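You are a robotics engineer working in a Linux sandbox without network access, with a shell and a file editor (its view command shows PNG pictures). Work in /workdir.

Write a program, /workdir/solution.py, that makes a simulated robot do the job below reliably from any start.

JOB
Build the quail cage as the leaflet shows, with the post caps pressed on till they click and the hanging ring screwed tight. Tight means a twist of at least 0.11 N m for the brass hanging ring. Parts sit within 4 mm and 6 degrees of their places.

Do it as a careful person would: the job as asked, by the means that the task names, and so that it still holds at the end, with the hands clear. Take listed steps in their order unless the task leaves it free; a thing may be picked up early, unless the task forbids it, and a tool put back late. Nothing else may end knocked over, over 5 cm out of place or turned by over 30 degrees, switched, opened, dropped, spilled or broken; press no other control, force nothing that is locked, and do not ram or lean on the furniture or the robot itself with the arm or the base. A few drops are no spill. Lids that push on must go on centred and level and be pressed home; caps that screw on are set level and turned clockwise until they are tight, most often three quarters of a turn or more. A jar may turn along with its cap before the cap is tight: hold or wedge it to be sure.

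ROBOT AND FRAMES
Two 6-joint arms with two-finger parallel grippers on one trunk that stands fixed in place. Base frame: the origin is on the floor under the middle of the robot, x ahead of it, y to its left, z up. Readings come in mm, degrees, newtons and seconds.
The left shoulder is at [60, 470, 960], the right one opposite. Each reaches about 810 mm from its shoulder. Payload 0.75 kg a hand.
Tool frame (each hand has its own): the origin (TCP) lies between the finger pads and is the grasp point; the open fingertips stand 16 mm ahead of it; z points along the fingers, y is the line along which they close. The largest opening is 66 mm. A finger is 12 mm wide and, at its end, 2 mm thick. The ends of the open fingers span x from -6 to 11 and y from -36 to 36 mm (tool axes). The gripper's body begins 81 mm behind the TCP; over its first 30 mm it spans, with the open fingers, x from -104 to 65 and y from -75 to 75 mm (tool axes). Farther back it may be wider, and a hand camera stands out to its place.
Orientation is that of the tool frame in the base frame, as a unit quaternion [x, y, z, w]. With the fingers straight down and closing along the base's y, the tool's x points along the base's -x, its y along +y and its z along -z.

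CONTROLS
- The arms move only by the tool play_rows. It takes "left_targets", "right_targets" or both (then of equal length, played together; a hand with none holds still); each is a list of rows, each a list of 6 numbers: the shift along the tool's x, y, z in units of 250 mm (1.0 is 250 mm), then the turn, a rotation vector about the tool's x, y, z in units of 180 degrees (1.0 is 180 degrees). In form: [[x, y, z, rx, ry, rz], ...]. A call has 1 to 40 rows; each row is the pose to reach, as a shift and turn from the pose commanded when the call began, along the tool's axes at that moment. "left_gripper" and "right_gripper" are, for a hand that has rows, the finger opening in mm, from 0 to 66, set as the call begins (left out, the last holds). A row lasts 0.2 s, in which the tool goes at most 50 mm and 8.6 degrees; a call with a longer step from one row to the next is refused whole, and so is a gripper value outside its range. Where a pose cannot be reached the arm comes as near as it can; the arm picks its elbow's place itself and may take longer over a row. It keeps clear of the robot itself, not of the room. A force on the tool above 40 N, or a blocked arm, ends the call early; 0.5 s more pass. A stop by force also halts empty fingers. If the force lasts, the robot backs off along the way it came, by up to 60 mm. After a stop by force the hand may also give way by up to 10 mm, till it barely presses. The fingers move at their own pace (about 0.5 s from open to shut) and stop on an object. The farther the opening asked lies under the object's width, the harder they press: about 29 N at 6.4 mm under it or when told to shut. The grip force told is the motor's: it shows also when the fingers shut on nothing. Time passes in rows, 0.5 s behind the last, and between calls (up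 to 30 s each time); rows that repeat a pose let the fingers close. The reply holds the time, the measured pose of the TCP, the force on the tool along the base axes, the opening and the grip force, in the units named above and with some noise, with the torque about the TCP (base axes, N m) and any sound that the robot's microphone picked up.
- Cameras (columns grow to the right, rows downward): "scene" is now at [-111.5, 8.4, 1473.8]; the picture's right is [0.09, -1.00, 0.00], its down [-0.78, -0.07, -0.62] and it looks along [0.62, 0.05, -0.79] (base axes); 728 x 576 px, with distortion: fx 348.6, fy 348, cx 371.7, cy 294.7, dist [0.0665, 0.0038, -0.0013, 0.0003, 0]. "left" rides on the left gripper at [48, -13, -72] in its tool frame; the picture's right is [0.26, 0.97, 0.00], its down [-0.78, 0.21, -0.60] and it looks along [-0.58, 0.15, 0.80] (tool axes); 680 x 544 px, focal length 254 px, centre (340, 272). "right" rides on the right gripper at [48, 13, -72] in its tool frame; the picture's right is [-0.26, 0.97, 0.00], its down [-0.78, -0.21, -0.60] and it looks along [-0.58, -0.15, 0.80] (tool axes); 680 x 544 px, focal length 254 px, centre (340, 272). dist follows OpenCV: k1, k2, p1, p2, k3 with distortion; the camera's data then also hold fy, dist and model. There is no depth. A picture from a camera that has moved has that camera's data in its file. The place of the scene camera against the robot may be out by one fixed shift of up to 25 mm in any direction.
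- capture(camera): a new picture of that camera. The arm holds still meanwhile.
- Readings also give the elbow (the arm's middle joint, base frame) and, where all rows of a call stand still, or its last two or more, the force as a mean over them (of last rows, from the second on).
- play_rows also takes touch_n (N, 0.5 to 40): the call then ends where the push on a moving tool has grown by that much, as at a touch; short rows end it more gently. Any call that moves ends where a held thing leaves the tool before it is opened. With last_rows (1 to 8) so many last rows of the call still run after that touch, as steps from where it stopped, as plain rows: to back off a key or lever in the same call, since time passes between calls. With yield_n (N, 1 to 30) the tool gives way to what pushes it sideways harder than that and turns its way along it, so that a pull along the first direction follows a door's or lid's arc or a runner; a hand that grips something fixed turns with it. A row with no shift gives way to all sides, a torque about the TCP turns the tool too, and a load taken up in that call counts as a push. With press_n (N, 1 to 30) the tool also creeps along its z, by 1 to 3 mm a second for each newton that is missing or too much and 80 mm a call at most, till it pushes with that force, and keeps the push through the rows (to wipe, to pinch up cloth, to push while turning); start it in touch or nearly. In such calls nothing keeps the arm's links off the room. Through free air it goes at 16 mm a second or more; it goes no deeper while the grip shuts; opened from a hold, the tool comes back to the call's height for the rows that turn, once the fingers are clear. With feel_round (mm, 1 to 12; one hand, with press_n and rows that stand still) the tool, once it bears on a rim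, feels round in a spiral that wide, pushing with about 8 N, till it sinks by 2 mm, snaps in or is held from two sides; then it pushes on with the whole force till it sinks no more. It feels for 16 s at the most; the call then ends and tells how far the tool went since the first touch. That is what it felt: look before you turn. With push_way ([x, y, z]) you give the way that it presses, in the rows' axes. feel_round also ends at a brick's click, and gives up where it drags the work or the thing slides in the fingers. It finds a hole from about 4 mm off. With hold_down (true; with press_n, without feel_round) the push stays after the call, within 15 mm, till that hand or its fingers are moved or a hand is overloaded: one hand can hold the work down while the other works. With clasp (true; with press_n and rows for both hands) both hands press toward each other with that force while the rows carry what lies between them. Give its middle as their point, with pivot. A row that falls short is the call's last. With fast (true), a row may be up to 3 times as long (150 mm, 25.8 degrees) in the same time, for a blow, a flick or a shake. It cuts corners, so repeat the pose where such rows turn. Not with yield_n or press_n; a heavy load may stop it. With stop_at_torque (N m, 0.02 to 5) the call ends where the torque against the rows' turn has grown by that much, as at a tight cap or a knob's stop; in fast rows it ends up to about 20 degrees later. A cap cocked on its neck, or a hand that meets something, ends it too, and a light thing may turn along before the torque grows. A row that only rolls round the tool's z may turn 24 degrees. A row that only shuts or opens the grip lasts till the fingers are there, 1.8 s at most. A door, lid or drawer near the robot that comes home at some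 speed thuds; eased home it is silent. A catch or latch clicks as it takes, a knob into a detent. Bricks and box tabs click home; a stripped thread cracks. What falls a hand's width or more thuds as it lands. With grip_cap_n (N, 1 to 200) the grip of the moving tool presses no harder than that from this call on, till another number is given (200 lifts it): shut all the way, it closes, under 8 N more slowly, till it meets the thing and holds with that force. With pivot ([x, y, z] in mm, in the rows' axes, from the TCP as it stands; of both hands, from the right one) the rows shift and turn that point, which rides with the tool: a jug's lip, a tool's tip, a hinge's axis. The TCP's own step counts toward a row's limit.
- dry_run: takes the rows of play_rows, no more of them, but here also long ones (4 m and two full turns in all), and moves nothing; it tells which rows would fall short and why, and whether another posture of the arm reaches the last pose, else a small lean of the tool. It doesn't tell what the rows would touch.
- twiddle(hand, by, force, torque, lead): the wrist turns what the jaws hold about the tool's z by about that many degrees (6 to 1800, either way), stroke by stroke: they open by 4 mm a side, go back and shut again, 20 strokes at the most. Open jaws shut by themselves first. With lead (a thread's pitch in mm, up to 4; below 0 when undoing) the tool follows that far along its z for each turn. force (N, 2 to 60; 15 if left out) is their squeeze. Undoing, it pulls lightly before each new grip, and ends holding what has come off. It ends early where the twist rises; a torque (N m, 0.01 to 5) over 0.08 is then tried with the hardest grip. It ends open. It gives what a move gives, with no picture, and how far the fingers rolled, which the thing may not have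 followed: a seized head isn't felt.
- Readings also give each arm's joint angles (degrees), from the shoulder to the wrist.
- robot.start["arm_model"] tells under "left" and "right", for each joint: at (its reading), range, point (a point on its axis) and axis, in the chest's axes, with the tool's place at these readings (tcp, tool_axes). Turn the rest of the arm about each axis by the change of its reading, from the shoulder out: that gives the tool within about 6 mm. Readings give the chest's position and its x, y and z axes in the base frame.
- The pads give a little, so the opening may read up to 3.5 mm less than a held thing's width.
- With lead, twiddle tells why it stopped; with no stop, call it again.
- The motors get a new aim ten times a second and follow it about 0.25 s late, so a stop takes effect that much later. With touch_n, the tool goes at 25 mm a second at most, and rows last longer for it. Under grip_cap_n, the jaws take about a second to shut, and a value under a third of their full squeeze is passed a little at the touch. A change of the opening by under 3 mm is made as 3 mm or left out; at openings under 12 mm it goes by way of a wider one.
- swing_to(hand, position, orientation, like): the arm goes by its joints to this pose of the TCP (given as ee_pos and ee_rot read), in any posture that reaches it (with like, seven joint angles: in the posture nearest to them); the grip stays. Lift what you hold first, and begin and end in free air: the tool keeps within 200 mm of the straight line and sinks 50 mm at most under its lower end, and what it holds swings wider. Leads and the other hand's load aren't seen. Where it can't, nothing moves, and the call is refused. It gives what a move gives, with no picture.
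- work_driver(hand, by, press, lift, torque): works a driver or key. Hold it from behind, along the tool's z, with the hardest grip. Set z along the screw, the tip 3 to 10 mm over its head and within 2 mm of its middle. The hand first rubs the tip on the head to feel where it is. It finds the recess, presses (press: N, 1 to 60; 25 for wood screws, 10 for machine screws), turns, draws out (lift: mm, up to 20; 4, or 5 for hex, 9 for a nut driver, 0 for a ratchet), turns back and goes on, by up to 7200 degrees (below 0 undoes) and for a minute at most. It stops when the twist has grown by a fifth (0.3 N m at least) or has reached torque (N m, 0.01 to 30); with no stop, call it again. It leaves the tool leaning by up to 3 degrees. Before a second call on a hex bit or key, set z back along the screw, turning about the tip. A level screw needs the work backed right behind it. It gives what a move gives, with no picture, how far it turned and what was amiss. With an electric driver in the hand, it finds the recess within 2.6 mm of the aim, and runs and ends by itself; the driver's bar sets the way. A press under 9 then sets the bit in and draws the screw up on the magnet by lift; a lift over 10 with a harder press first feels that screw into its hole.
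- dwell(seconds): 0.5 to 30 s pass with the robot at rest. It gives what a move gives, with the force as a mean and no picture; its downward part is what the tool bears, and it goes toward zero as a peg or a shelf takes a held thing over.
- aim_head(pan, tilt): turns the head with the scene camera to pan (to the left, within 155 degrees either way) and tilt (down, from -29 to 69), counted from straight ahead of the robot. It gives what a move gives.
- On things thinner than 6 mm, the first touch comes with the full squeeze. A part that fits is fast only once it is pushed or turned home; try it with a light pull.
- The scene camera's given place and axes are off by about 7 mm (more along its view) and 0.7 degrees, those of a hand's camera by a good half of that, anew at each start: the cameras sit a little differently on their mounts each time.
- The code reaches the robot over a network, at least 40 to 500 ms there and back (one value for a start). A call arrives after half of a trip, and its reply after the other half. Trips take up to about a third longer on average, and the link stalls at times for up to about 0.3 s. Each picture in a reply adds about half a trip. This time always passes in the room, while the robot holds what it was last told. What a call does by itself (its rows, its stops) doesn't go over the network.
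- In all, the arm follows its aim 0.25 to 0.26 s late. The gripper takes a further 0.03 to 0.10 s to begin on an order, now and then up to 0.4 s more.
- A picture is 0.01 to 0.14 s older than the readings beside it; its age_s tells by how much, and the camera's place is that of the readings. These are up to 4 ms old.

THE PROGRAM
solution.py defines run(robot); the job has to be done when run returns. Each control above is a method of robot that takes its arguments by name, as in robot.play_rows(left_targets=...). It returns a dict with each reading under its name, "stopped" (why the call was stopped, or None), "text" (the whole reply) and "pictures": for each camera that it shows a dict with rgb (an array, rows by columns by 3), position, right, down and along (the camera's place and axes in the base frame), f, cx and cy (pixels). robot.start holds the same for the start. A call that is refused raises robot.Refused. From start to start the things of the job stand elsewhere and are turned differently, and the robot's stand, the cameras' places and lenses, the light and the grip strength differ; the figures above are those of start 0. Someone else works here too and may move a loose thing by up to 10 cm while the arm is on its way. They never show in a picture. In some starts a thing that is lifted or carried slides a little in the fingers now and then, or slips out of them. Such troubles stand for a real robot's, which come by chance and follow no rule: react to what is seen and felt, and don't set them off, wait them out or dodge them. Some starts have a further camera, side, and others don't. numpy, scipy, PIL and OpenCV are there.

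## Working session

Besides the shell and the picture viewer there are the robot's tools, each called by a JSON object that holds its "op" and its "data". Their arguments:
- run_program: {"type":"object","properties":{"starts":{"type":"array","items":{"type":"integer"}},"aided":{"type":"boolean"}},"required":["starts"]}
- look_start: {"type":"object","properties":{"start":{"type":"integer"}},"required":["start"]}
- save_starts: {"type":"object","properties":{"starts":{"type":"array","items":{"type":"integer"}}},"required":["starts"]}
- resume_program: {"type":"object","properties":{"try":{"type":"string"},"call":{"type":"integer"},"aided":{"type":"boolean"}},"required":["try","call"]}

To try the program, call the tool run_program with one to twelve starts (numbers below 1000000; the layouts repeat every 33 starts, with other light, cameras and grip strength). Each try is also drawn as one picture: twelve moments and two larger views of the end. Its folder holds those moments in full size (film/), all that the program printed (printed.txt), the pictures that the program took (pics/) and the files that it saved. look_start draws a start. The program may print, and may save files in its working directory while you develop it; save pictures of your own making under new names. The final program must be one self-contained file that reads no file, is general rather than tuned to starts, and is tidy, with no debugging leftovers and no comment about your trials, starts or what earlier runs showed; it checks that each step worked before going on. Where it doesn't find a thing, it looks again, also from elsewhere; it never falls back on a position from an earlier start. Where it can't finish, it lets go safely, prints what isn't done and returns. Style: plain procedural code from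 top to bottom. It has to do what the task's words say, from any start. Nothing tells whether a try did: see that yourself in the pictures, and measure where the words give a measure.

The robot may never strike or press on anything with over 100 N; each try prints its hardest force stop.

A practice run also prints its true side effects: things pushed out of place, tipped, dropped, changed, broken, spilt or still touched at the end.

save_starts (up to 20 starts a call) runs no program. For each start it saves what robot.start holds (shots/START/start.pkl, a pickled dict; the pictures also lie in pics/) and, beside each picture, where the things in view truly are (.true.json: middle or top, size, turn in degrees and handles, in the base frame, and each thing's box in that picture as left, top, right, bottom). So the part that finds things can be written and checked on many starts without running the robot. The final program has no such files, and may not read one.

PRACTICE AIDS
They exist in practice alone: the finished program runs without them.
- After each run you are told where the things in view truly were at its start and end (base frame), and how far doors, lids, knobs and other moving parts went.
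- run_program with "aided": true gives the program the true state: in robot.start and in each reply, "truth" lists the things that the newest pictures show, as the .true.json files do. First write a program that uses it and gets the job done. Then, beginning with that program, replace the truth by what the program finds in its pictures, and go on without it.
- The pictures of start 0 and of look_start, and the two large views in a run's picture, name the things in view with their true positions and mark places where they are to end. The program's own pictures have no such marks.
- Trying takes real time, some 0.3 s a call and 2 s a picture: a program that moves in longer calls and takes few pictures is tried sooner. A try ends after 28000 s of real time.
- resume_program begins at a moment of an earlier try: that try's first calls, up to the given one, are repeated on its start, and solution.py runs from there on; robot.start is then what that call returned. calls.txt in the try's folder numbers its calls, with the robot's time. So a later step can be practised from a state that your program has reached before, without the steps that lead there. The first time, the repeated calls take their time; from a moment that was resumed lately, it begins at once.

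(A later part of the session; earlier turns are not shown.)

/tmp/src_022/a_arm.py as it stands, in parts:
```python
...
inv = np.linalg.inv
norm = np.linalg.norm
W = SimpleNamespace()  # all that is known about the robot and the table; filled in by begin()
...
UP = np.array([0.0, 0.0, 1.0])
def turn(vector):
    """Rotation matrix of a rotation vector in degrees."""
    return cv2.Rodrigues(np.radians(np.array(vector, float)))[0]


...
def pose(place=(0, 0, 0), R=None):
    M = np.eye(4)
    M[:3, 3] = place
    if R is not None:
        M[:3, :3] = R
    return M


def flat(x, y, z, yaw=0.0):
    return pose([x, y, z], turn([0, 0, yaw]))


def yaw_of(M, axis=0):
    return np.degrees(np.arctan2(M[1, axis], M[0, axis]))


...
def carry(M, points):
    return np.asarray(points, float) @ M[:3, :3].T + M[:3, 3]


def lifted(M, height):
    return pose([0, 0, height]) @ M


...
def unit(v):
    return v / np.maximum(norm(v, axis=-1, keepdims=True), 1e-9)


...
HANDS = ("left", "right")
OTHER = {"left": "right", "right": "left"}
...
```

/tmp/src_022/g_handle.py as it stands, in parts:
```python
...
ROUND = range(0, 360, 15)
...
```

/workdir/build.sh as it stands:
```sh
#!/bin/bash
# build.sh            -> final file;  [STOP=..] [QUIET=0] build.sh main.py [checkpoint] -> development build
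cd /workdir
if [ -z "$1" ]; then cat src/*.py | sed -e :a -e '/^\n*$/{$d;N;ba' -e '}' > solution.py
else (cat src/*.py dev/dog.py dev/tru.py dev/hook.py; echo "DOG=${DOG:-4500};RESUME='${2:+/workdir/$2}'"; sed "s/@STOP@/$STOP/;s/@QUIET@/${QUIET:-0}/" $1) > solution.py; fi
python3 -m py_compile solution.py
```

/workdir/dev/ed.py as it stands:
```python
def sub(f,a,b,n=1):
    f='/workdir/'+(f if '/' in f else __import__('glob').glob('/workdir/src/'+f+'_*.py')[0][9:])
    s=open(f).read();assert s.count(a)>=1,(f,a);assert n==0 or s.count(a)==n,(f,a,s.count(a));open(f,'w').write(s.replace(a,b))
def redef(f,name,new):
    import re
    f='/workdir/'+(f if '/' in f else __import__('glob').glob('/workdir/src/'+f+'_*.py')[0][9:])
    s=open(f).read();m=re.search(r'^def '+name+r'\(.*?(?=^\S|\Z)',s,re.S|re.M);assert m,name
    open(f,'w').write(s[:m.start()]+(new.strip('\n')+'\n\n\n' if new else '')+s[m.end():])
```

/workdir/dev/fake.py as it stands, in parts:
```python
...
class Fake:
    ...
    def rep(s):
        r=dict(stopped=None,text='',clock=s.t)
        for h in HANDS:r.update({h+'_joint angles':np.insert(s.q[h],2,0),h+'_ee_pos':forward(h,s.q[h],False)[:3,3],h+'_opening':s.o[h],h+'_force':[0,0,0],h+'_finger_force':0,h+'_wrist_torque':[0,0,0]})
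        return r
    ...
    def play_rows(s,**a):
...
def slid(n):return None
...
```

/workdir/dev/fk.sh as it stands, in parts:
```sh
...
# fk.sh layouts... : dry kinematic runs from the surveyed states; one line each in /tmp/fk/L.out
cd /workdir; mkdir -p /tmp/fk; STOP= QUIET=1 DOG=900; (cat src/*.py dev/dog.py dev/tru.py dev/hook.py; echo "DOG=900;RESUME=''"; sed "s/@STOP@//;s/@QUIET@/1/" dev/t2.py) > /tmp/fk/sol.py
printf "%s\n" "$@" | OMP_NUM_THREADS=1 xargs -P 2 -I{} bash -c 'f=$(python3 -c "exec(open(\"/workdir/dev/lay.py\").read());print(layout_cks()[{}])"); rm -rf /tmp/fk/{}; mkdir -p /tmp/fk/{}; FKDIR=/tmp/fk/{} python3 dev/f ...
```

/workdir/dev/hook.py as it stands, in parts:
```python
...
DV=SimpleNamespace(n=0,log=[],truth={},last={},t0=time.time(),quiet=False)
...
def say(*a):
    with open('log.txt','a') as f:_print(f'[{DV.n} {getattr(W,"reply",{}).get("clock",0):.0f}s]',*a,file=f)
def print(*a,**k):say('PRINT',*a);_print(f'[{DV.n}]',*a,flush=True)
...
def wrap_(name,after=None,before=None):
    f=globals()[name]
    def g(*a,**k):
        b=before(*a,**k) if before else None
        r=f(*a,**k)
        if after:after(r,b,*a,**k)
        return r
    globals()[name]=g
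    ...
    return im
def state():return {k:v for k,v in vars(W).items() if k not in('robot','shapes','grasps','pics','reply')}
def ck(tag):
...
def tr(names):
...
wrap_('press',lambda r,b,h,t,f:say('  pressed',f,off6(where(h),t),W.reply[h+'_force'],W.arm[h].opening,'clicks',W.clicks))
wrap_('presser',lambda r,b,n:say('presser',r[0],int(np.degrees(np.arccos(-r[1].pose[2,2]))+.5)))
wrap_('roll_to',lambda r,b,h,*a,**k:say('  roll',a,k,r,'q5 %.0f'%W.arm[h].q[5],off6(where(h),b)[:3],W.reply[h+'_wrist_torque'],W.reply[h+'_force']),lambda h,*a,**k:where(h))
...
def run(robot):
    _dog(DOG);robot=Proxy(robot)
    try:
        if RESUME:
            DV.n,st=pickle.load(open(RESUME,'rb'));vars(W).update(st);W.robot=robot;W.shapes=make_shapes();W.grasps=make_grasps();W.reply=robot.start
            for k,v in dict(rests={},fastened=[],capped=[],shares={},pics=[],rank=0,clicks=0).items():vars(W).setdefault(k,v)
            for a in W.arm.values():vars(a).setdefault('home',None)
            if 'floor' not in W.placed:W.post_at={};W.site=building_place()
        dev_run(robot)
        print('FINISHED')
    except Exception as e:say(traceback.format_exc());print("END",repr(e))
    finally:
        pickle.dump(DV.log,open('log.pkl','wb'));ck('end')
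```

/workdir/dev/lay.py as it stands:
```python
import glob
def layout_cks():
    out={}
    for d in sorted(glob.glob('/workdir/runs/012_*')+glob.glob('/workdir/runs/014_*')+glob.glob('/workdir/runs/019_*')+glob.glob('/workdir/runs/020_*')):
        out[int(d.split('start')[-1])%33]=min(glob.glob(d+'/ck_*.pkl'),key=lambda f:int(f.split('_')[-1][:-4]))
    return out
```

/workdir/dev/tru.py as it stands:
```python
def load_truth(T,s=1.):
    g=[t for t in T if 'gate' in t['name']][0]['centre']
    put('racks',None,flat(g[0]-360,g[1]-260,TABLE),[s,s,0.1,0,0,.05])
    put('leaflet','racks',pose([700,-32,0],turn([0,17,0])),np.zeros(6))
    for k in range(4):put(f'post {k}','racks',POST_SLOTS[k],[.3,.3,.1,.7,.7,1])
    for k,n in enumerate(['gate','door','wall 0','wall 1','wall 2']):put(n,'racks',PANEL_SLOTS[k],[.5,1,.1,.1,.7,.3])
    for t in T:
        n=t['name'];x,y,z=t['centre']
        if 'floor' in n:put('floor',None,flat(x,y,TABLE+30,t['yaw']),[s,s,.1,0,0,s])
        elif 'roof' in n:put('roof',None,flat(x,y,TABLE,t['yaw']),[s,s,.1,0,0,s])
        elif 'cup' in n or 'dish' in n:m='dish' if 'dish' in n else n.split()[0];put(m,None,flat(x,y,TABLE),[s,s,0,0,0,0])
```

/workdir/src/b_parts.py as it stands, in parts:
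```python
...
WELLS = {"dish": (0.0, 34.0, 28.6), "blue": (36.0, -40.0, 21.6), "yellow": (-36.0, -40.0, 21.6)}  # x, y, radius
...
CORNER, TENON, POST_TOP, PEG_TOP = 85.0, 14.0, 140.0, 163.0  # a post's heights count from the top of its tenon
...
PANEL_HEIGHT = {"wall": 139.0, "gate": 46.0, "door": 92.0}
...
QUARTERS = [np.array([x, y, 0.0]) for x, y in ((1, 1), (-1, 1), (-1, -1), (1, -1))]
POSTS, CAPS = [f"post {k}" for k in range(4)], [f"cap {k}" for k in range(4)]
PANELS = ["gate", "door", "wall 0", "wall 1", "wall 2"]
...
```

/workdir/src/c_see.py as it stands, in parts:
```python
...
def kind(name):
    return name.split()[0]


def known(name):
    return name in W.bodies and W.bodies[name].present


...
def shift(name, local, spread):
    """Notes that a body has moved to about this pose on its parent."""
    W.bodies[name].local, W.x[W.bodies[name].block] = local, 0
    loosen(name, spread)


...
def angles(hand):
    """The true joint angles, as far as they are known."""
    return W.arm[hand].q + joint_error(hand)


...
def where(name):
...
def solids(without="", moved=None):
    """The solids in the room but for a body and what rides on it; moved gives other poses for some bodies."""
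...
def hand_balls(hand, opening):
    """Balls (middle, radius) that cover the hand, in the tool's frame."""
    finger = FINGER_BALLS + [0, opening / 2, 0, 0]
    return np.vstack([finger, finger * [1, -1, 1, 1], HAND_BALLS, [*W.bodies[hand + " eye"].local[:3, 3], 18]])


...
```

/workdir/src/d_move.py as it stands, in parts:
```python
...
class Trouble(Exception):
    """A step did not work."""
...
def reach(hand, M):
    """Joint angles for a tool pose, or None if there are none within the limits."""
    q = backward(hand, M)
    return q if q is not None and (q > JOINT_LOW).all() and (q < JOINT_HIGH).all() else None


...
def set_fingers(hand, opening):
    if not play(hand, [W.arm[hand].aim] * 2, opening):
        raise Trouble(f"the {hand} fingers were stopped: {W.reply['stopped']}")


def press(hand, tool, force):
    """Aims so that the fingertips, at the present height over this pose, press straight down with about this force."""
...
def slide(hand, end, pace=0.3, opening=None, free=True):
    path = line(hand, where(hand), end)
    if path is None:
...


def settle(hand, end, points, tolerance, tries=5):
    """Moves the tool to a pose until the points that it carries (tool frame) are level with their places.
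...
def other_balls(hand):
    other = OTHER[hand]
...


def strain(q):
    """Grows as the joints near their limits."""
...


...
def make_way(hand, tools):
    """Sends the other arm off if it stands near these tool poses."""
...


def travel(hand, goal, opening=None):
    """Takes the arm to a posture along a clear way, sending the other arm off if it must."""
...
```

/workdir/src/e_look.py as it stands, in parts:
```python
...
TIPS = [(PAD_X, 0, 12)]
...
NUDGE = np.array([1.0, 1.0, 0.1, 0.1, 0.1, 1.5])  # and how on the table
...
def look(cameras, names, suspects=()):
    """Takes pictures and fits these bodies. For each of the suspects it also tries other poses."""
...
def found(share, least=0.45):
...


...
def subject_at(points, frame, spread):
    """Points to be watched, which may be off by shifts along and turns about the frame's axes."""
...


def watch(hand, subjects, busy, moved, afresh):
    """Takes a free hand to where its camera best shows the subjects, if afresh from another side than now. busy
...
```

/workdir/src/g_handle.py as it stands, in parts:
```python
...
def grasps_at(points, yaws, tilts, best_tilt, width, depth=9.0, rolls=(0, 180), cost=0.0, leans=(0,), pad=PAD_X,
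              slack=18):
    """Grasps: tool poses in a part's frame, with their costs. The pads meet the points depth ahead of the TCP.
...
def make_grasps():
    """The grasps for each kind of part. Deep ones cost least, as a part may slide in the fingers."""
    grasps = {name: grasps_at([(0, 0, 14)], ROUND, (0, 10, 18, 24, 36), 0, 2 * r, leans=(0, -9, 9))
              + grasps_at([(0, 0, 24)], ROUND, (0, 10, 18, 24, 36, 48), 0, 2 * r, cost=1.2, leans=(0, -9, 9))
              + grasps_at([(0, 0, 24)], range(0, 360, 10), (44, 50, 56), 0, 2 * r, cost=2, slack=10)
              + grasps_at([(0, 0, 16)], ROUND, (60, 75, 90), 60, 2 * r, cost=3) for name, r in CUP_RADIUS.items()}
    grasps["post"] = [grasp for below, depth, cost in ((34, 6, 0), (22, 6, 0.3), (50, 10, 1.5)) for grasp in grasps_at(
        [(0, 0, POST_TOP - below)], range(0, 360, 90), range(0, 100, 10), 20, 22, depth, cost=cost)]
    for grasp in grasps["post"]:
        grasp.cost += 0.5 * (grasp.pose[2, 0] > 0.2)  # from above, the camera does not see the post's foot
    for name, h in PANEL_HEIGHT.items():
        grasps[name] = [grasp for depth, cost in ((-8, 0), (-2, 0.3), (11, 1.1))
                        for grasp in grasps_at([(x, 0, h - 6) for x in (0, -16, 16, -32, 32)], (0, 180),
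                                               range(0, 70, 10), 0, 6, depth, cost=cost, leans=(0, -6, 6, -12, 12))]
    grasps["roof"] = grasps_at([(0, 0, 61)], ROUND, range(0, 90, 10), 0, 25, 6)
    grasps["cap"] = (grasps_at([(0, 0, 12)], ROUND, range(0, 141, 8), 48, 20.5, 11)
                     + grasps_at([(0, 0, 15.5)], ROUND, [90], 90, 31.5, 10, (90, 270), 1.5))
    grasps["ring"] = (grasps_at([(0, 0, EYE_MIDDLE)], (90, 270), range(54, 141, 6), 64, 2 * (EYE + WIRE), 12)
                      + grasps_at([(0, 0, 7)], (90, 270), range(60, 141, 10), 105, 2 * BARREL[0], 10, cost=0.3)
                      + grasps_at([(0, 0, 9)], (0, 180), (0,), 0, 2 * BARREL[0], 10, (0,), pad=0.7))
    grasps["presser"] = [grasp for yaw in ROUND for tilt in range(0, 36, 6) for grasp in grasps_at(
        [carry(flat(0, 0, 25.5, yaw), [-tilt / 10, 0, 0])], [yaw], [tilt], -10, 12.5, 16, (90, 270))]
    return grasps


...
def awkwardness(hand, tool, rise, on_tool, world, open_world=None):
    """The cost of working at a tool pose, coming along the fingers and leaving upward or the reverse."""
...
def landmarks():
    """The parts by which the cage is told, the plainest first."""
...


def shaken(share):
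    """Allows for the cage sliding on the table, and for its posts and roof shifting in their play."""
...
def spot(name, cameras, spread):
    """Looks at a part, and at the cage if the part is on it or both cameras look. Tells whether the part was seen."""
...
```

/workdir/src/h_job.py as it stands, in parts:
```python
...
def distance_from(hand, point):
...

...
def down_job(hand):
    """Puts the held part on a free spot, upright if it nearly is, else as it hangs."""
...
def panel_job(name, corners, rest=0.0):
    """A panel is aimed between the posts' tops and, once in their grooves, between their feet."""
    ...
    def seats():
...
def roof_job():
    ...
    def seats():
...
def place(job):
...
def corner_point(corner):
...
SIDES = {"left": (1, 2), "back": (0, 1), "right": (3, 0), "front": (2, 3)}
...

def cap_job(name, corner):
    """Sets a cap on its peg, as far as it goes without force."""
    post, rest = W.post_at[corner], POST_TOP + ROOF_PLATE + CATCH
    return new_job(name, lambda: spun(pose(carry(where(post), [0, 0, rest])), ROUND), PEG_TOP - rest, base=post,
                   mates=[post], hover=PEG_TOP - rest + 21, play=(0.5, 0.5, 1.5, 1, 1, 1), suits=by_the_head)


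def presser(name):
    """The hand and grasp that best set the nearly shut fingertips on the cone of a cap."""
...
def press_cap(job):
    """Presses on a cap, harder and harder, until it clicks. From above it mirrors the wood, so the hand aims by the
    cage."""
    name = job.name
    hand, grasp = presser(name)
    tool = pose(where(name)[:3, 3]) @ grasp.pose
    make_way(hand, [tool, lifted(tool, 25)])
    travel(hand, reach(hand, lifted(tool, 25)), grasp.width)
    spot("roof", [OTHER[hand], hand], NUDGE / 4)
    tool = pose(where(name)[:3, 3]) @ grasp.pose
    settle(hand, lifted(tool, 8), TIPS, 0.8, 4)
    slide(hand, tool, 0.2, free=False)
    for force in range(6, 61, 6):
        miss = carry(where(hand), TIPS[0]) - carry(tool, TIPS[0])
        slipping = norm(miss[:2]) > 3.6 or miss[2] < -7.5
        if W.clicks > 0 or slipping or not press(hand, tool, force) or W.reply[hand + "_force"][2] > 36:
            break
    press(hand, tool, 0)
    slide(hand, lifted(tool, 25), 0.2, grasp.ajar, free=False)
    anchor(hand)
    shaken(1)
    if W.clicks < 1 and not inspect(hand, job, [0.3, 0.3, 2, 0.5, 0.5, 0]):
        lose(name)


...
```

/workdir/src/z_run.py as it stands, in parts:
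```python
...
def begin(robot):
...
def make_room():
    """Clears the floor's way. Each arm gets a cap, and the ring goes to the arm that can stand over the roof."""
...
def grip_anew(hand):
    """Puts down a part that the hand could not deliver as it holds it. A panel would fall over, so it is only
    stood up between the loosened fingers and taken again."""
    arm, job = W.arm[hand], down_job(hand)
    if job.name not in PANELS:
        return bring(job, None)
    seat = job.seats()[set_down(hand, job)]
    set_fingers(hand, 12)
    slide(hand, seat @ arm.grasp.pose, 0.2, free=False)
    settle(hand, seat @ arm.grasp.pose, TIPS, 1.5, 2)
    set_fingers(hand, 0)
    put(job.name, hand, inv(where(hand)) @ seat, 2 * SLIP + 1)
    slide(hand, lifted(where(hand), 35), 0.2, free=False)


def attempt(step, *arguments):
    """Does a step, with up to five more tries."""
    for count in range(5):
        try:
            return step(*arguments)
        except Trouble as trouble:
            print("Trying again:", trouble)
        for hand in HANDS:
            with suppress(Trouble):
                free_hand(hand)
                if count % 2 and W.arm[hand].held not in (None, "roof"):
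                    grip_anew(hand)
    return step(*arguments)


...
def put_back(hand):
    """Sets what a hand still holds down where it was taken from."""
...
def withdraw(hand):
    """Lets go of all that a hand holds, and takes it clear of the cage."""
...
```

View /workdir/v/a.png

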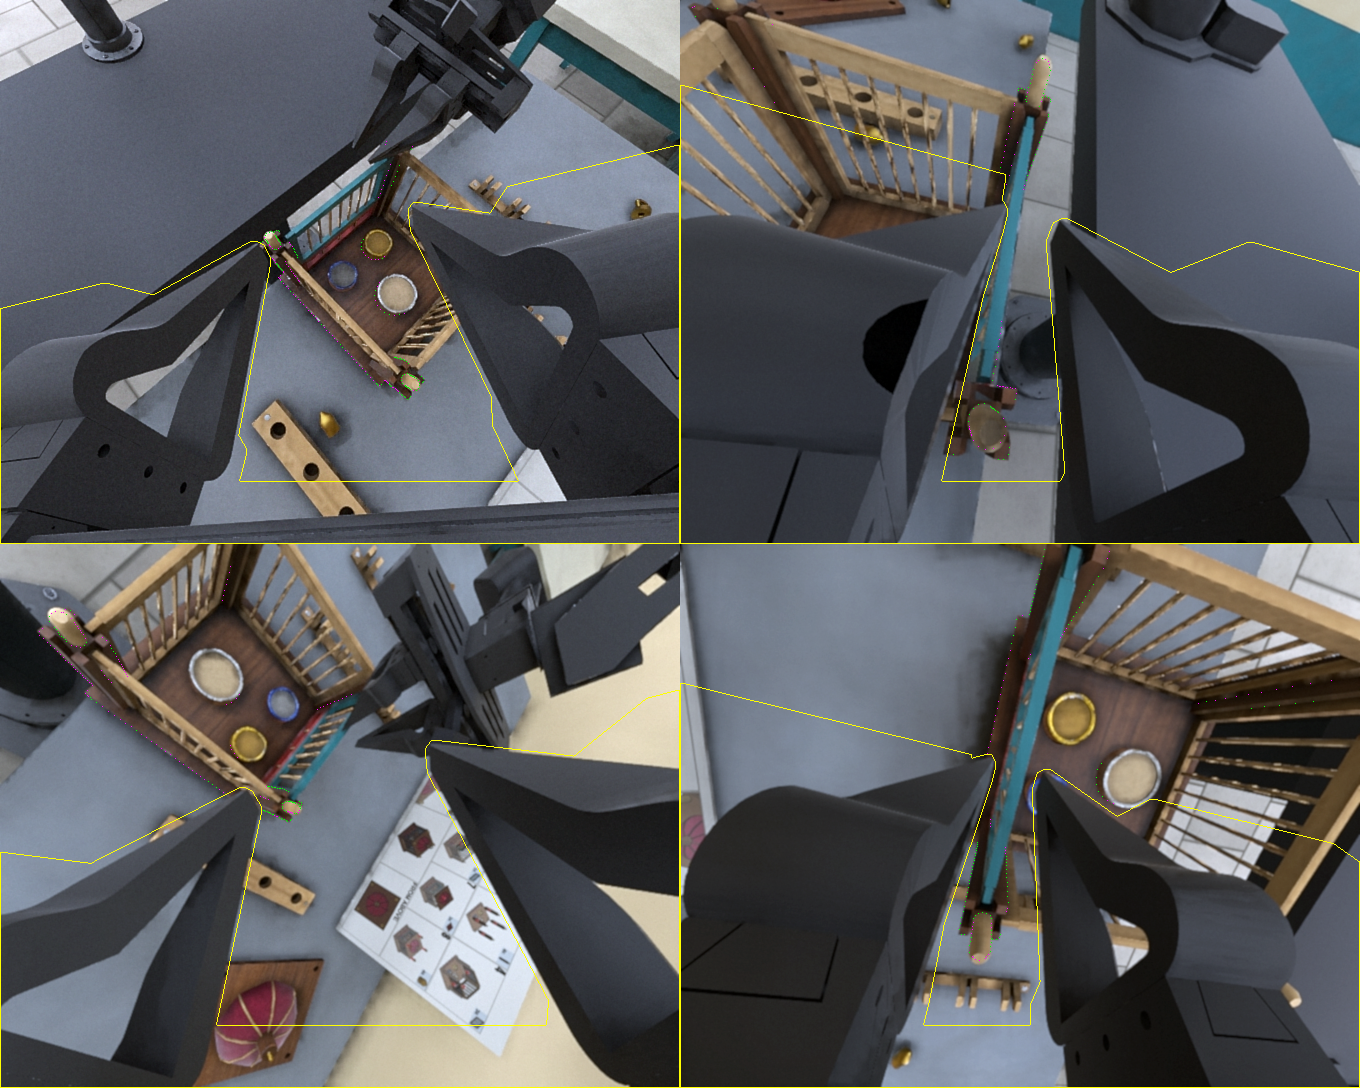

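```bash
cd /workdir && cat > /tmp/e.py <<'E'
exec(open('dev/ed.py').read())
sub('g','''[-tilt / 10, 0, 0])], [yaw], [tilt], -10, 12.5, 16, (90, 270))]
''','''[-tilt / 10, 0, 0])], [yaw], [tilt], -10, 12.5, 16, (90, 270), slack=0)]
    grasps["peg"] = grasps_at([(0, 0, POST_TOP + 11)], ROUND, range(0, 60, 10), 0, 9.6, 10, range(0, 360, 90), slack=28)
    grasps["peg"] = [grasp for grasp in grasps["peg"] if abs(grasp.pose[2, 1]) < 0.4]
''')
redef('h','presser','')
sub('h','''def cap_job(name, corner):''','''def hand_for(name, point, grasps):
    """The hand and grasp that best come down on a part of the cage that stands upright at this point."""
    world, options = solids(without=name), []
    for grasp in grasps:
        tool = pose(point) @ grasp.pose
        for hand in HANDS:
            q = reach(hand, lifted(tool, 25))
            if q is not None:
                options.append((3 * grasp.cost + strain(q) + np.abs(q - angles(hand)).sum() / 600, hand, grasp, tool))
    for _, hand, grasp, tool in sorted(options, key=lambda option: option[0])[:80]:
        if awkwardness(hand, tool, 25, hand_balls(hand, grasp.wide), world) < 2:
            make_way(hand, [tool, lifted(tool, 25)])
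            travel(hand, reach(hand, lifted(tool, 25)), grasp.wide)
            return hand, grasp
    raise Trouble(f"no hand gets over the {name}")


def peg_point(corner):
    return carry(where(W.post_at[corner]), PEG_TOP * UP)


def lean_at(corner):
    """How far a post's peg stands beside its socket."""
    return (peg_point(corner) - corner_point(corner)) * [1, 1, 0]


def straighten(corner):
    """Sets a post upright by closing the fingers on its peg where that should be."""
    post, way = W.post_at[corner], unit(lean_at(corner))
    grasps = [grasp for grasp in W.grasps["peg"] if abs(grasp.pose[:3, 1] @ way) > 0.9]
    hand, grasp = hand_for(post, corner_point(corner), grasps)
    spot(post, [OTHER[hand], hand], NUDGE / 4)
    tool = pose(corner_point(corner)) @ grasp.pose
    slide(hand, tool, 0.2)
    settle(hand, tool, TIPS, 0.8, 3)
    set_fingers(hand, 0)
    set_fingers(hand, grasp.wide)
    slide(hand, lifted(tool, 30), free=False)
    shift(post, flat(*CORNER * QUARTERS[corner], yaw_of(inv(where("floor")) @ where(post))), [0.2, 0.2, 0.1, 1, 1, 1])


def pegs_fit():
    """Looks at the four pegs from above and tells whether they stand as the roof's holes do."""
    shaken(2)
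    unseen = POSTS
    for count, hand in enumerate(sorted(HANDS, key=lambda side: distance_from(side, W.site[:3, 3])) * 2):
        pegs = {post: carry(where(post), PEG_TOP * UP) for post in POSTS}
        subjects = {post: subject_at([peg], pose(peg), [3, 3, 1, 1, 1, 1]) for post, peg in pegs.items()}
        watch(hand, subjects, [other_balls(hand)], {}, count > 1)
        shares = look([hand], landmarks(), ["floor"])
        unseen = [post for post in unseen if not found(shares[post], 0.5)]
        if count and not unseen:
            break
    holes = carry(roof_job().seats()[0], CORNER * np.array(QUARTERS))
    return all(norm((peg_point(corner) - holes[corner])[:2]) < 2 for corner in range(4))


def place_roof():
    """Sets upright the posts that the panels have pushed aside, and lays the roof on."""
    for _ in range(3 if known("roof") and W.bodies["roof"].parent is None else 0):
        if pegs_fit():
            break
        leans = [norm(lean_at(corner)) for corner in range(4)]
        for corner in np.argsort(leans)[::-1]:
            if leans[corner] > 0.6 * max(leans):
                straighten(corner)
    place(roof_job())


def cap_job(name, corner):''')
sub('h','''    hand, grasp = presser(name)
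    tool = pose(where(name)[:3, 3]) @ grasp.pose
    make_way(hand, [tool, lifted(tool, 25)])
    travel(hand, reach(hand, lifted(tool, 25)), grasp.width)
''','''    hand, grasp = hand_for(name, where(name)[:3, 3], W.grasps["presser"])
''')
sub('h','''def hand_for(name, point, grasps):
    """The hand and grasp that best come down on a part of the cage that stands upright at this point."""''','''def hand_over(name, point, grasps):
    """Takes the best hand to above a part of the cage that stands upright at this point. Returns hand and grasp."""''')
sub('h','hand_for(','hand_over(',2)
sub('z','''                if count % 2 and W.arm[hand].held not in (None, "roof"):
                    grip_anew(hand)
''','''                if count % 2 and W.arm[hand].held:
                    grip_anew(hand)
''')
sub('z','''    arm, job = W.arm[hand], down_job(hand)
    if job.name not in PANELS:
''','''    arm, job = W.arm[hand], down_job(hand)
    if job.name == "roof":
        return put_back(hand)
    if job.name not in PANELS:
''')
sub('dev/hook.py',"wrap_('presser',lambda r,b,n:say('presser',r[0],int(np.degrees(np.arccos(-r[1].pose[2,2]))+.5)))",
"""wrap_('hand_over',lambda r,b,n,*a:say('presser',n,r[0],int(np.degrees(np.arccos(-r[1].pose[2,2]))+.5)))
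wrap_('pegs_fit',lambda r,b:say('pegs_fit',r,*[f'{W.post_at[c][-1]}{lean_at(c)[:2].round(1)}' for c in range(4)]))
wrap_('stroke',lambda r,b,h,s,*a:say('stroke',a,'%.0f'%r[0],r[1],'tips over knob %.1f'%(carry(where(h),[0,0,16])[2]-s[2,3])))
wrap_('grip_anew',None,lambda h:say('GRIP ANEW',W.arm[h].held))""")
sub('dev/hook.py',"rank=0,clicks=0)","rank=0,clicks=0,failed={})")
sub('dev/hook.py',"vars(a).setdefault('home',None)","vars(a).setdefault('home',None);vars(a).setdefault('job',None)")
E
python3 /tmp/e.py; cat > dev/t2.py <<'E'
def dev_build(STOP):
    if 'floor' not in W.placed:
        make_room();attempt(draw_floor);W.placed.append('floor')
    if STOP=='floor':return
    if STOP!='ring':
        for name in WELLS:
            if name not in W.placed:attempt(place_cup,name)
    for _ in range(4-len(W.post_at)):attempt(place_post)
    if STOP!='ring':
        for side in list(SIDES)[sum(name in W.placed for name in PANELS):3]:attempt(place_wall,side)
        for job in (panel_job("gate",SIDES["front"]),panel_job("door",SIDES["front"],PANEL_HEIGHT["gate"])):
            if job.name not in W.placed:attempt(place,job)
    if 'roof' not in W.placed:attempt(place_roof)
    W.clicks=0
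    if STOP!='ring':
        for _ in range(4-len(W.capped)):attempt(place_cap)
    attempt(place_ring)
def dev_run(robot):
    STOP=os.environ.get('STOP','@STOP@');DV.quiet=@QUIET@
    if not RESUME:
        begin(robot);attempt(survey)
        for h in HANDS:say(h,W.x[W.arm[h].offset],W.x[W.bodies[h+' base'].block],W.x[W.bodies[h+' eye'].block])
        say('racks',where('racks')[:2,3],'floor',where('floor')[:2,3],round(yaw_of(where('floor'))),'site',W.site[:2,3],round(yaw_of(W.site)))
    if STOP=='survey':return
    try:dev_build(STOP)
    except Trouble as t:print('STOPPED AS',t);say(traceback.format_exc())
    for hand in sorted(HANDS, key=lambda side: not W.arm[side].held):withdraw(hand)
E
cat dev/fk.sh; cat dev/fake.py 2>/dev/null || ls dev
```

```text
#!/bin/bash
# fk.sh layouts... : dry kinematic runs from the surveyed states; one line each in /tmp/fk/L.out
cd /workdir; mkdir -p /tmp/fk; STOP= QUIET=1 DOG=900; (cat src/*.py dev/dog.py dev/tru.py dev/hook.py; echo "DOG=900;RESUME=''"; sed "s/@STOP@//;s/@QUIET@/1/" dev/t2.py) > /tmp/fk/sol.py
printf "%s\n" "$@" | OMP_NUM_THREADS=1 xargs -P 2 -I{} bash -c 'f=$(python3 -c "exec(open(\"/workdir/dev/lay.py\").read());print(layout_cks()[{}])"); rm -rf /tmp/fk/{}; mkdir -p /tmp/fk/{}; FKDIR=/tmp/fk/{} python3 dev/fake.py {} $f > /tmp/fk/{}.out 2>&1; rm -f /tmp/fk/{}/st_* /tmp/fk/{}/o_*'
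# a dry kinematic robot, to shake out coding errors:  fake.py start
import sys,pickle,os,glob,json
os.chdir(os.environ['FKDIR']);src=open('/tmp/fk/sol.py').read();exec(compile(src,'/tmp/fk/sol.py','exec'))
st=int(sys.argv[1]);T={}
for f in sorted(glob.glob(f'/workdir/shots/{st}/pics/*.true.json')):
    for t in json.load(open(f))['things']:T[t['name'],tuple(t['centre'])]=t
class Fake:
    class Refused(Exception):pass
    def __init__(s):
        s.start=pickle.load(open(f'/workdir/shots/{st}/start.pkl','rb'));s.start['truth']=list(T.values());s.t=0
        s.q={h:joints_read(h,s.start) for h in HANDS};s.c=dict(s.q);s.o={h:66 for h in HANDS};s.w={h:np.zeros(6,int) for h in HANDS}
        s.m={h:inv(forward(h,s.q[h],False))@camera_pose(s.start['pictures'][h]) for h in HANDS}
    def rep(s):
        r=dict(stopped=None,text='',clock=s.t)
        for h in HANDS:r.update({h+'_joint angles':np.insert(s.q[h],2,0),h+'_ee_pos':forward(h,s.q[h],False)[:3,3],h+'_opening':s.o[h],h+'_force':[0,0,0],h+'_finger_force':0,h+'_wrist_torque':[0,0,0]})
        return r
    def swing_to(s,hand,position,orientation,like):s.c[hand]=np.delete(like,2);return s.rep()
    def aim_head(s,**a):return s.rep()
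    def dwell(s,seconds):return s.rep()
    def play_rows(s,**a):
        for h in HANDS:
            if h+'_targets' in a:
                A=last=forward(h,s.c[h],False)
                for r in a[h+'_targets']:
                    M=A@pose(np.array(r[:3])*250,turn(np.array(r[3:])*180));D=inv(last)@M;last=M;s.t+=.2
                    if norm(D[:3,3])>50 or norm(turn_of(D[:3,:3]))>8.6:raise s.Refused('long row')
                    c=s.c[h]=backward(h,M,False);l=weight_on(h,c)
                    s.q[h]=np.clip(s.q[h],c+LAG[1]+LAG_LOAD[1]*l,c+LAG[0]+LAG_LOAD[0]*l)
                if h+'_gripper' in a:s.o[h]=a[h+'_gripper'] or DV.width
        s.t+=.8;r=s.rep()
        if DV.pressing>20:r['text']='a click';DV.pressing=0
        if 'stop_at_torque' in a:
            s.k=getattr(s,'k',0)+1
            if s.k>5:
                r['stopped']='torque'
        return r
    def capture(s,camera):
        d=dict(s.start['pictures'][camera]);s.t+=.5
        if camera in HANDS:C=forward(camera,s.q[camera],False)@s.m[camera];d.update(position=C[:3,3],right=C[:3,0],down=C[:3,1],along=C[:3,2])
        return dict(pictures={camera:d})
def fit(pic,name,least=0,aligned=0):return .9
def slid(n):return None
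def agreement(n):return 50
def search(*a):return np.zeros(len(W.x))
def overlay(*a):return np.zeros((2,2),np.uint8)
DV.pressing=0;wrap_('press',None,lambda h,t,f:setattr(DV,'pressing',f))
DV.width=30;DV.quiet=True
wrap_('take',None,lambda n,h,g:setattr(DV,'width',g.width))
wrap_('pinch_floor',lambda r,b,w:(setattr(DV,'width',r[1].width),say('pinch',r[0],len(w),r[1].point)))
F=Fake()
if len(sys.argv)>2:
    RESUME=sys.argv[2];s=pickle.load(open(RESUME,'rb'))[1]
    for h in HANDS:a=s['arm'][h];F.q[h]=a.q;F.c[h]=a.aim;F.o[h]=a.opening;F.m[h]=a.mount
else:
    def hunt(names,hints=(),first=()):
        if first:
            load_truth(F.start['truth']);go_over(HANDS,carry(where('racks'),[[500,0,0.]]),np.ones(1))
            for k,n in enumerate(CAPS+['ring']):put(n,None,flat(300+k*9,-100-70*k if k<4 else 600,TABLE,70*k)@LYING[kind(n)],np.zeros(6))
run(F)
```

```bash
cd /workdir && cat > /tmp/e.py <<'E'
exec(open('dev/ed.py').read())
f='dev/fake.py'
sub(f,"def slid(n):return None","def slid(n,f=1):return None")
sub(f,"r['text']='a click'","r['text']='heard: snap'")
sub(f,"""    def play_rows(s,**a):
""","""    def play_rows(s,**a):
        if 'stop_at_torque' in a:
            s.k=getattr(s,'k',0)+1
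            if s.k>5:
                r=s.rep();r['stopped']='torque';s.c=dict(s.q);return r
""")
sub(f,"""        if 'stop_at_torque' in a:
            s.k=getattr(s,'k',0)+1
            if s.k>5:
                r['stopped']='torque'
""","")
sub(f,"F=Fake()","""_pf=pegs_fit;DV.pf=0
def pegs_fit():
    DV.pf+=1
    if DV.pf==1:
        for c in range(4):
            a=W.dice.uniform(0,7);shift(W.post_at[c],pose(CORNER*QUARTERS[c],turn([2*np.cos(a),2*np.sin(a),0])),np.zeros(6))
    return _pf()
if os.environ.get('TROUBLE'):
    _sd=set_down;DV.tr={}
    def set_down(hand,job):
        if job.mates and DV.tr.setdefault(kind(job.name),0)<2:
            DV.tr[kind(job.name)]+=1;raise Trouble('test '+job.name)
        return _sd(hand,job)
F=Fake()""")
E
python3 /tmp/e.py; time TROUBLE=1 dev/fk.sh 0 3; for L in 0 3; do cut -c1-200 /tmp/fk/$L.out | grep -v "test "; grep -c "GRIP ANEW" /tmp/fk/$L/log.txt; grep "pegs_fit\|stroke\|presser\|Error" /tmp/fk/$L/log.txt | cut -c1-120; done
```

```text
[27] END AttributeError("Can't get local object 'clear_away.<locals>.stages.<locals>.<lambda>'")
Traceback (most recent call last):
  File "/workdir/dev/fake.py", line 72, in <module>
    run(F)
    ~~~^^^
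  File "/tmp/fk/sol.py", line 2725, in run
    pickle.dump(DV.log,open('log.pkl','wb'));ck('end')
                                             ~~^^^^^^^
  File "/tmp/fk/sol.py", line 2669, in ck
    pickle.dump((DV.n,state()),open(f'ck_{DV.n}.pkl','wb'));say('CK',tag,'wall %.0f cpu %.0f'%(time.time()-DV.t0,time.process_time()))
    ~~~~~~~~~~~^^^^^^^^^^^^^^^^^^^^^^^^^^^^^^^^^^^^^^^^^^^^
AttributeError: Can't get local object 'clear_away.<locals>.stages.<locals>.<lambda>'
0
AttributeError: Can't get local object 'clear_away.<locals>.stages.<locals>.<lambda>'
[27 13s] PRINT END AttributeError("Can't get local object 'clear_away.<locals>.stages.<locals>.<lambda>'")
[28] END AttributeError("Can't get local object 'clear_away.<locals>.stages.<locals>.<lambda>'")
Traceback (most recent call last):
  File "/workdir/dev/fake.py", line 72, in <module>
    run(F)
    ~~~^^^
  File "/tmp/fk/sol.py", line 2725, in run
    pickle.dump(DV.log,open('log.pkl','wb'));ck('end')
                                             ~~^^^^^^^
  File "/tmp/fk/sol.py", line 2669, in ck
    pickle.dump((DV.n,state()),open(f'ck_{DV.n}.pkl','wb'));say('CK',tag,'wall %.0f cpu %.0f'%(time.time()-DV.t0,time.process_time()))
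    ~~~~~~~~~~~^^^^^^^^^^^^^^^^^^^^^^^^^^^^^^^^^^^^^^^^^^^^
AttributeError: Can't get local object 'clear_away.<locals>.stages.<locals>.<lambda>'
0
AttributeError: Can't get local object 'clear_away.<locals>.stages.<locals>.<lambda>'
[28 16s] PRINT END AttributeError("Can't get local object 'clear_away.<locals>.stages.<locals>.<lambda>'")
real	0m9.578s
user	0m11.743s
sys	0m0.299s
```

```bash
cd /workdir && cat > /tmp/e.py <<'E'
exec(open('dev/ed.py').read())
sub('dev/hook.py',"def state():return {k:v for k,v in vars(W).items() if k not in('robot','shapes','grasps','pics','reply')}",
"def state():return {**{k:v for k,v in vars(W).items() if k not in('robot','shapes','grasps','pics','reply')},'arm':{h:SimpleNamespace(**{**vars(a),'job':None}) for h,a in W.arm.items()}}")
E
python3 /tmp/e.py; time TROUBLE=1 dev/fk.sh 0 3; for L in 0 3; do cut -c1-200 /tmp/fk/$L.out | grep -v "test "; grep -c "GRIP ANEW" /tmp/fk/$L/log.txt; grep "pegs_fit\|stroke\|presser\|Error" /tmp/fk/$L/log.txt | cut -c1-120; done
```

```text
[787] Not done: the cap 0 was pressed on, but no click was heard
[863] Not done: the cap 2 was pressed on, but no click was heard
[943] Not done: the cap 1 was pressed on, but no click was heard
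[1044] Not done: the cap 3 was pressed on, but no click was heard
[1171] FINISHED
10
[590 857s] pegs_fit False 0[-0.9  5.6] 1[-5.6 -1.1] 3[-4.5 -3.5] 2[ 2.3 -5.2]
[591 860s] presser post 2 left 10
[598 870s] presser post 0 left 0
[605 882s] presser post 1 left 0
[614 901s] presser post 3 left 0
[625 921s] pegs_fit True 0[0. 0.] 1[0. 0.] 3[0. 0.] 2[0. 0.]
[652 968s] pegs_fit True 0[0. 0.] 1[0. 0.] 3[0. 0.] 2[0. 0.]
[736 1107s] presser cap 0 left 0
[749 1121s] presser cap 0 left 0
[762 1135s] presser cap 0 left 0
[775 1149s] presser cap 0 left 0
[816 1208s] presser cap 2 left 12
[828 1222s] presser cap 2 left 12
[840 1236s] presser cap 2 left 12
[852 1251s] presser cap 2 left 12
[893 1311s] presser cap 1 left 0
[906 1325s] presser cap 1 left 0
[919 1338s] presser cap 1 left 0
[932 1352s] presser cap 1 left 0
[994 1452s] presser cap 3 right 0
[1007 1466s] presser cap 3 right 0
[1020 1480s] presser cap 3 right 0
[1033 1494s] presser cap 3 right 0
[1129 1643s] stroke (1,) 185 False tips over knob 3.8
[1135 1663s] stroke (1,) 185 False tips over knob 4.3
[1141 1682s] stroke (1,) 185 False tips over knob 4.3
[1147 1702s] stroke (1,) 185 False tips over knob 4.3
[1153 1721s] stroke (1,) 185 False tips over knob 4.3
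[1159 1732s] stroke (1,) 0 True tips over knob 4.3
[1164 1738s] stroke (1,) 0 True tips over knob 4.3
[797] Not done: the cap 0 was pressed on, but no click was heard
[873] Not done: the cap 3 was pressed on, but no click was heard
[954] Not done: the cap 2 was pressed on, but no click was heard
[1059] Not done: the cap 1 was pressed on, but no click was heard
[1169] FINISHED
10
[601 898s] pegs_fit False 2[5.3 2.1] 0[-1.8  5.4] 1[ 5.6 -1.2] 3[-5.3 -2. ]
[603 905s] presser post 3 right 0
[612 923s] presser post 1 left 0
[619 934s] presser post 2 right 10
[627 950s] presser post 0 left 0
[638 969s] pegs_fit True 2[0. 0.] 0[ 0. -0.] 1[0. 0.] 3[0. 0.]
[663 1012s] pegs_fit True 2[0. 0.] 0[ 0. -0.] 1[0. 0.] 3[0. 0.]
[747 1145s] presser cap 0 left 0
[760 1159s] presser cap 0 left 0
[773 1173s] presser cap 0 left 0
[786 1187s] presser cap 0 left 0
[826 1245s] presser cap 3 right 6
[838 1260s] presser cap 3 right 6
[850 1274s] presser cap 3 right 6
[862 1288s] presser cap 3 right 6
[904 1353s] presser cap 2 left 0
[917 1367s] presser cap 2 left 0
[930 1381s] presser cap 2 left 0
[943 1395s] presser cap 2 left 0
[1004 1489s] presser cap 1 right 0
[1017 1503s] presser cap 1 right 0
[1031 1518s] presser cap 1 right 0
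[1046 1535s] presser cap 1 right 0
[1128 1677s] stroke (1,) 185 False tips over knob 4.0
[1134 1697s] stroke (1,) 185 False tips over knob 3.8
[1140 1717s] stroke (1,) 185 False tips over knob 3.8
[1146 1736s] stroke (1,) 185 False tips over knob 3.8
[1152 1756s] stroke (1,) 185 False tips over knob 3.8
[1158 1767s] stroke (1,) 0 True tips over knob 3.9
[1163 1772s] stroke (1,) 0 True tips over knob 3.9
real	1m55.200s
user	3m29.855s
sys	0m0.995s
```

```bash
cd /workdir && cat > /tmp/e.py <<'E'
exec(open('dev/ed.py').read())
sub('h','''    for force in range(6, 61, 6):
        miss = carry(where(hand), TIPS[0]) - carry(tool, TIPS[0])
        slipping = norm(miss[:2]) > 3.6 or miss[2] < -7.5
        if W.clicks > 0 or slipping or not press(hand, tool, force) or W.reply[hand + "_force"][2] > 36:
            break
''','''    tips = []
    for force in range(6, 61, 6):
        if W.clicks > 0 or not press(hand, tool, force) or W.reply[hand + "_force"][2] > 36:
            break
        tips.append(carry(where(hand), TIPS[0]))
        if norm((tips[-1] - tips[0]) / [3, 3, 7]) > 1.1:  # sliding off
            break
''')
sub('dev/fake.py',"DV.pressing>20","DV.pressing>10")
E
python3 /tmp/e.py; QUIET=0 DOG=9000 ./build.sh dev/t2.py; (dev/fk.sh $(seq 0 32) > /dev/null 2>&1 &)
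```

```text
(no output)
```

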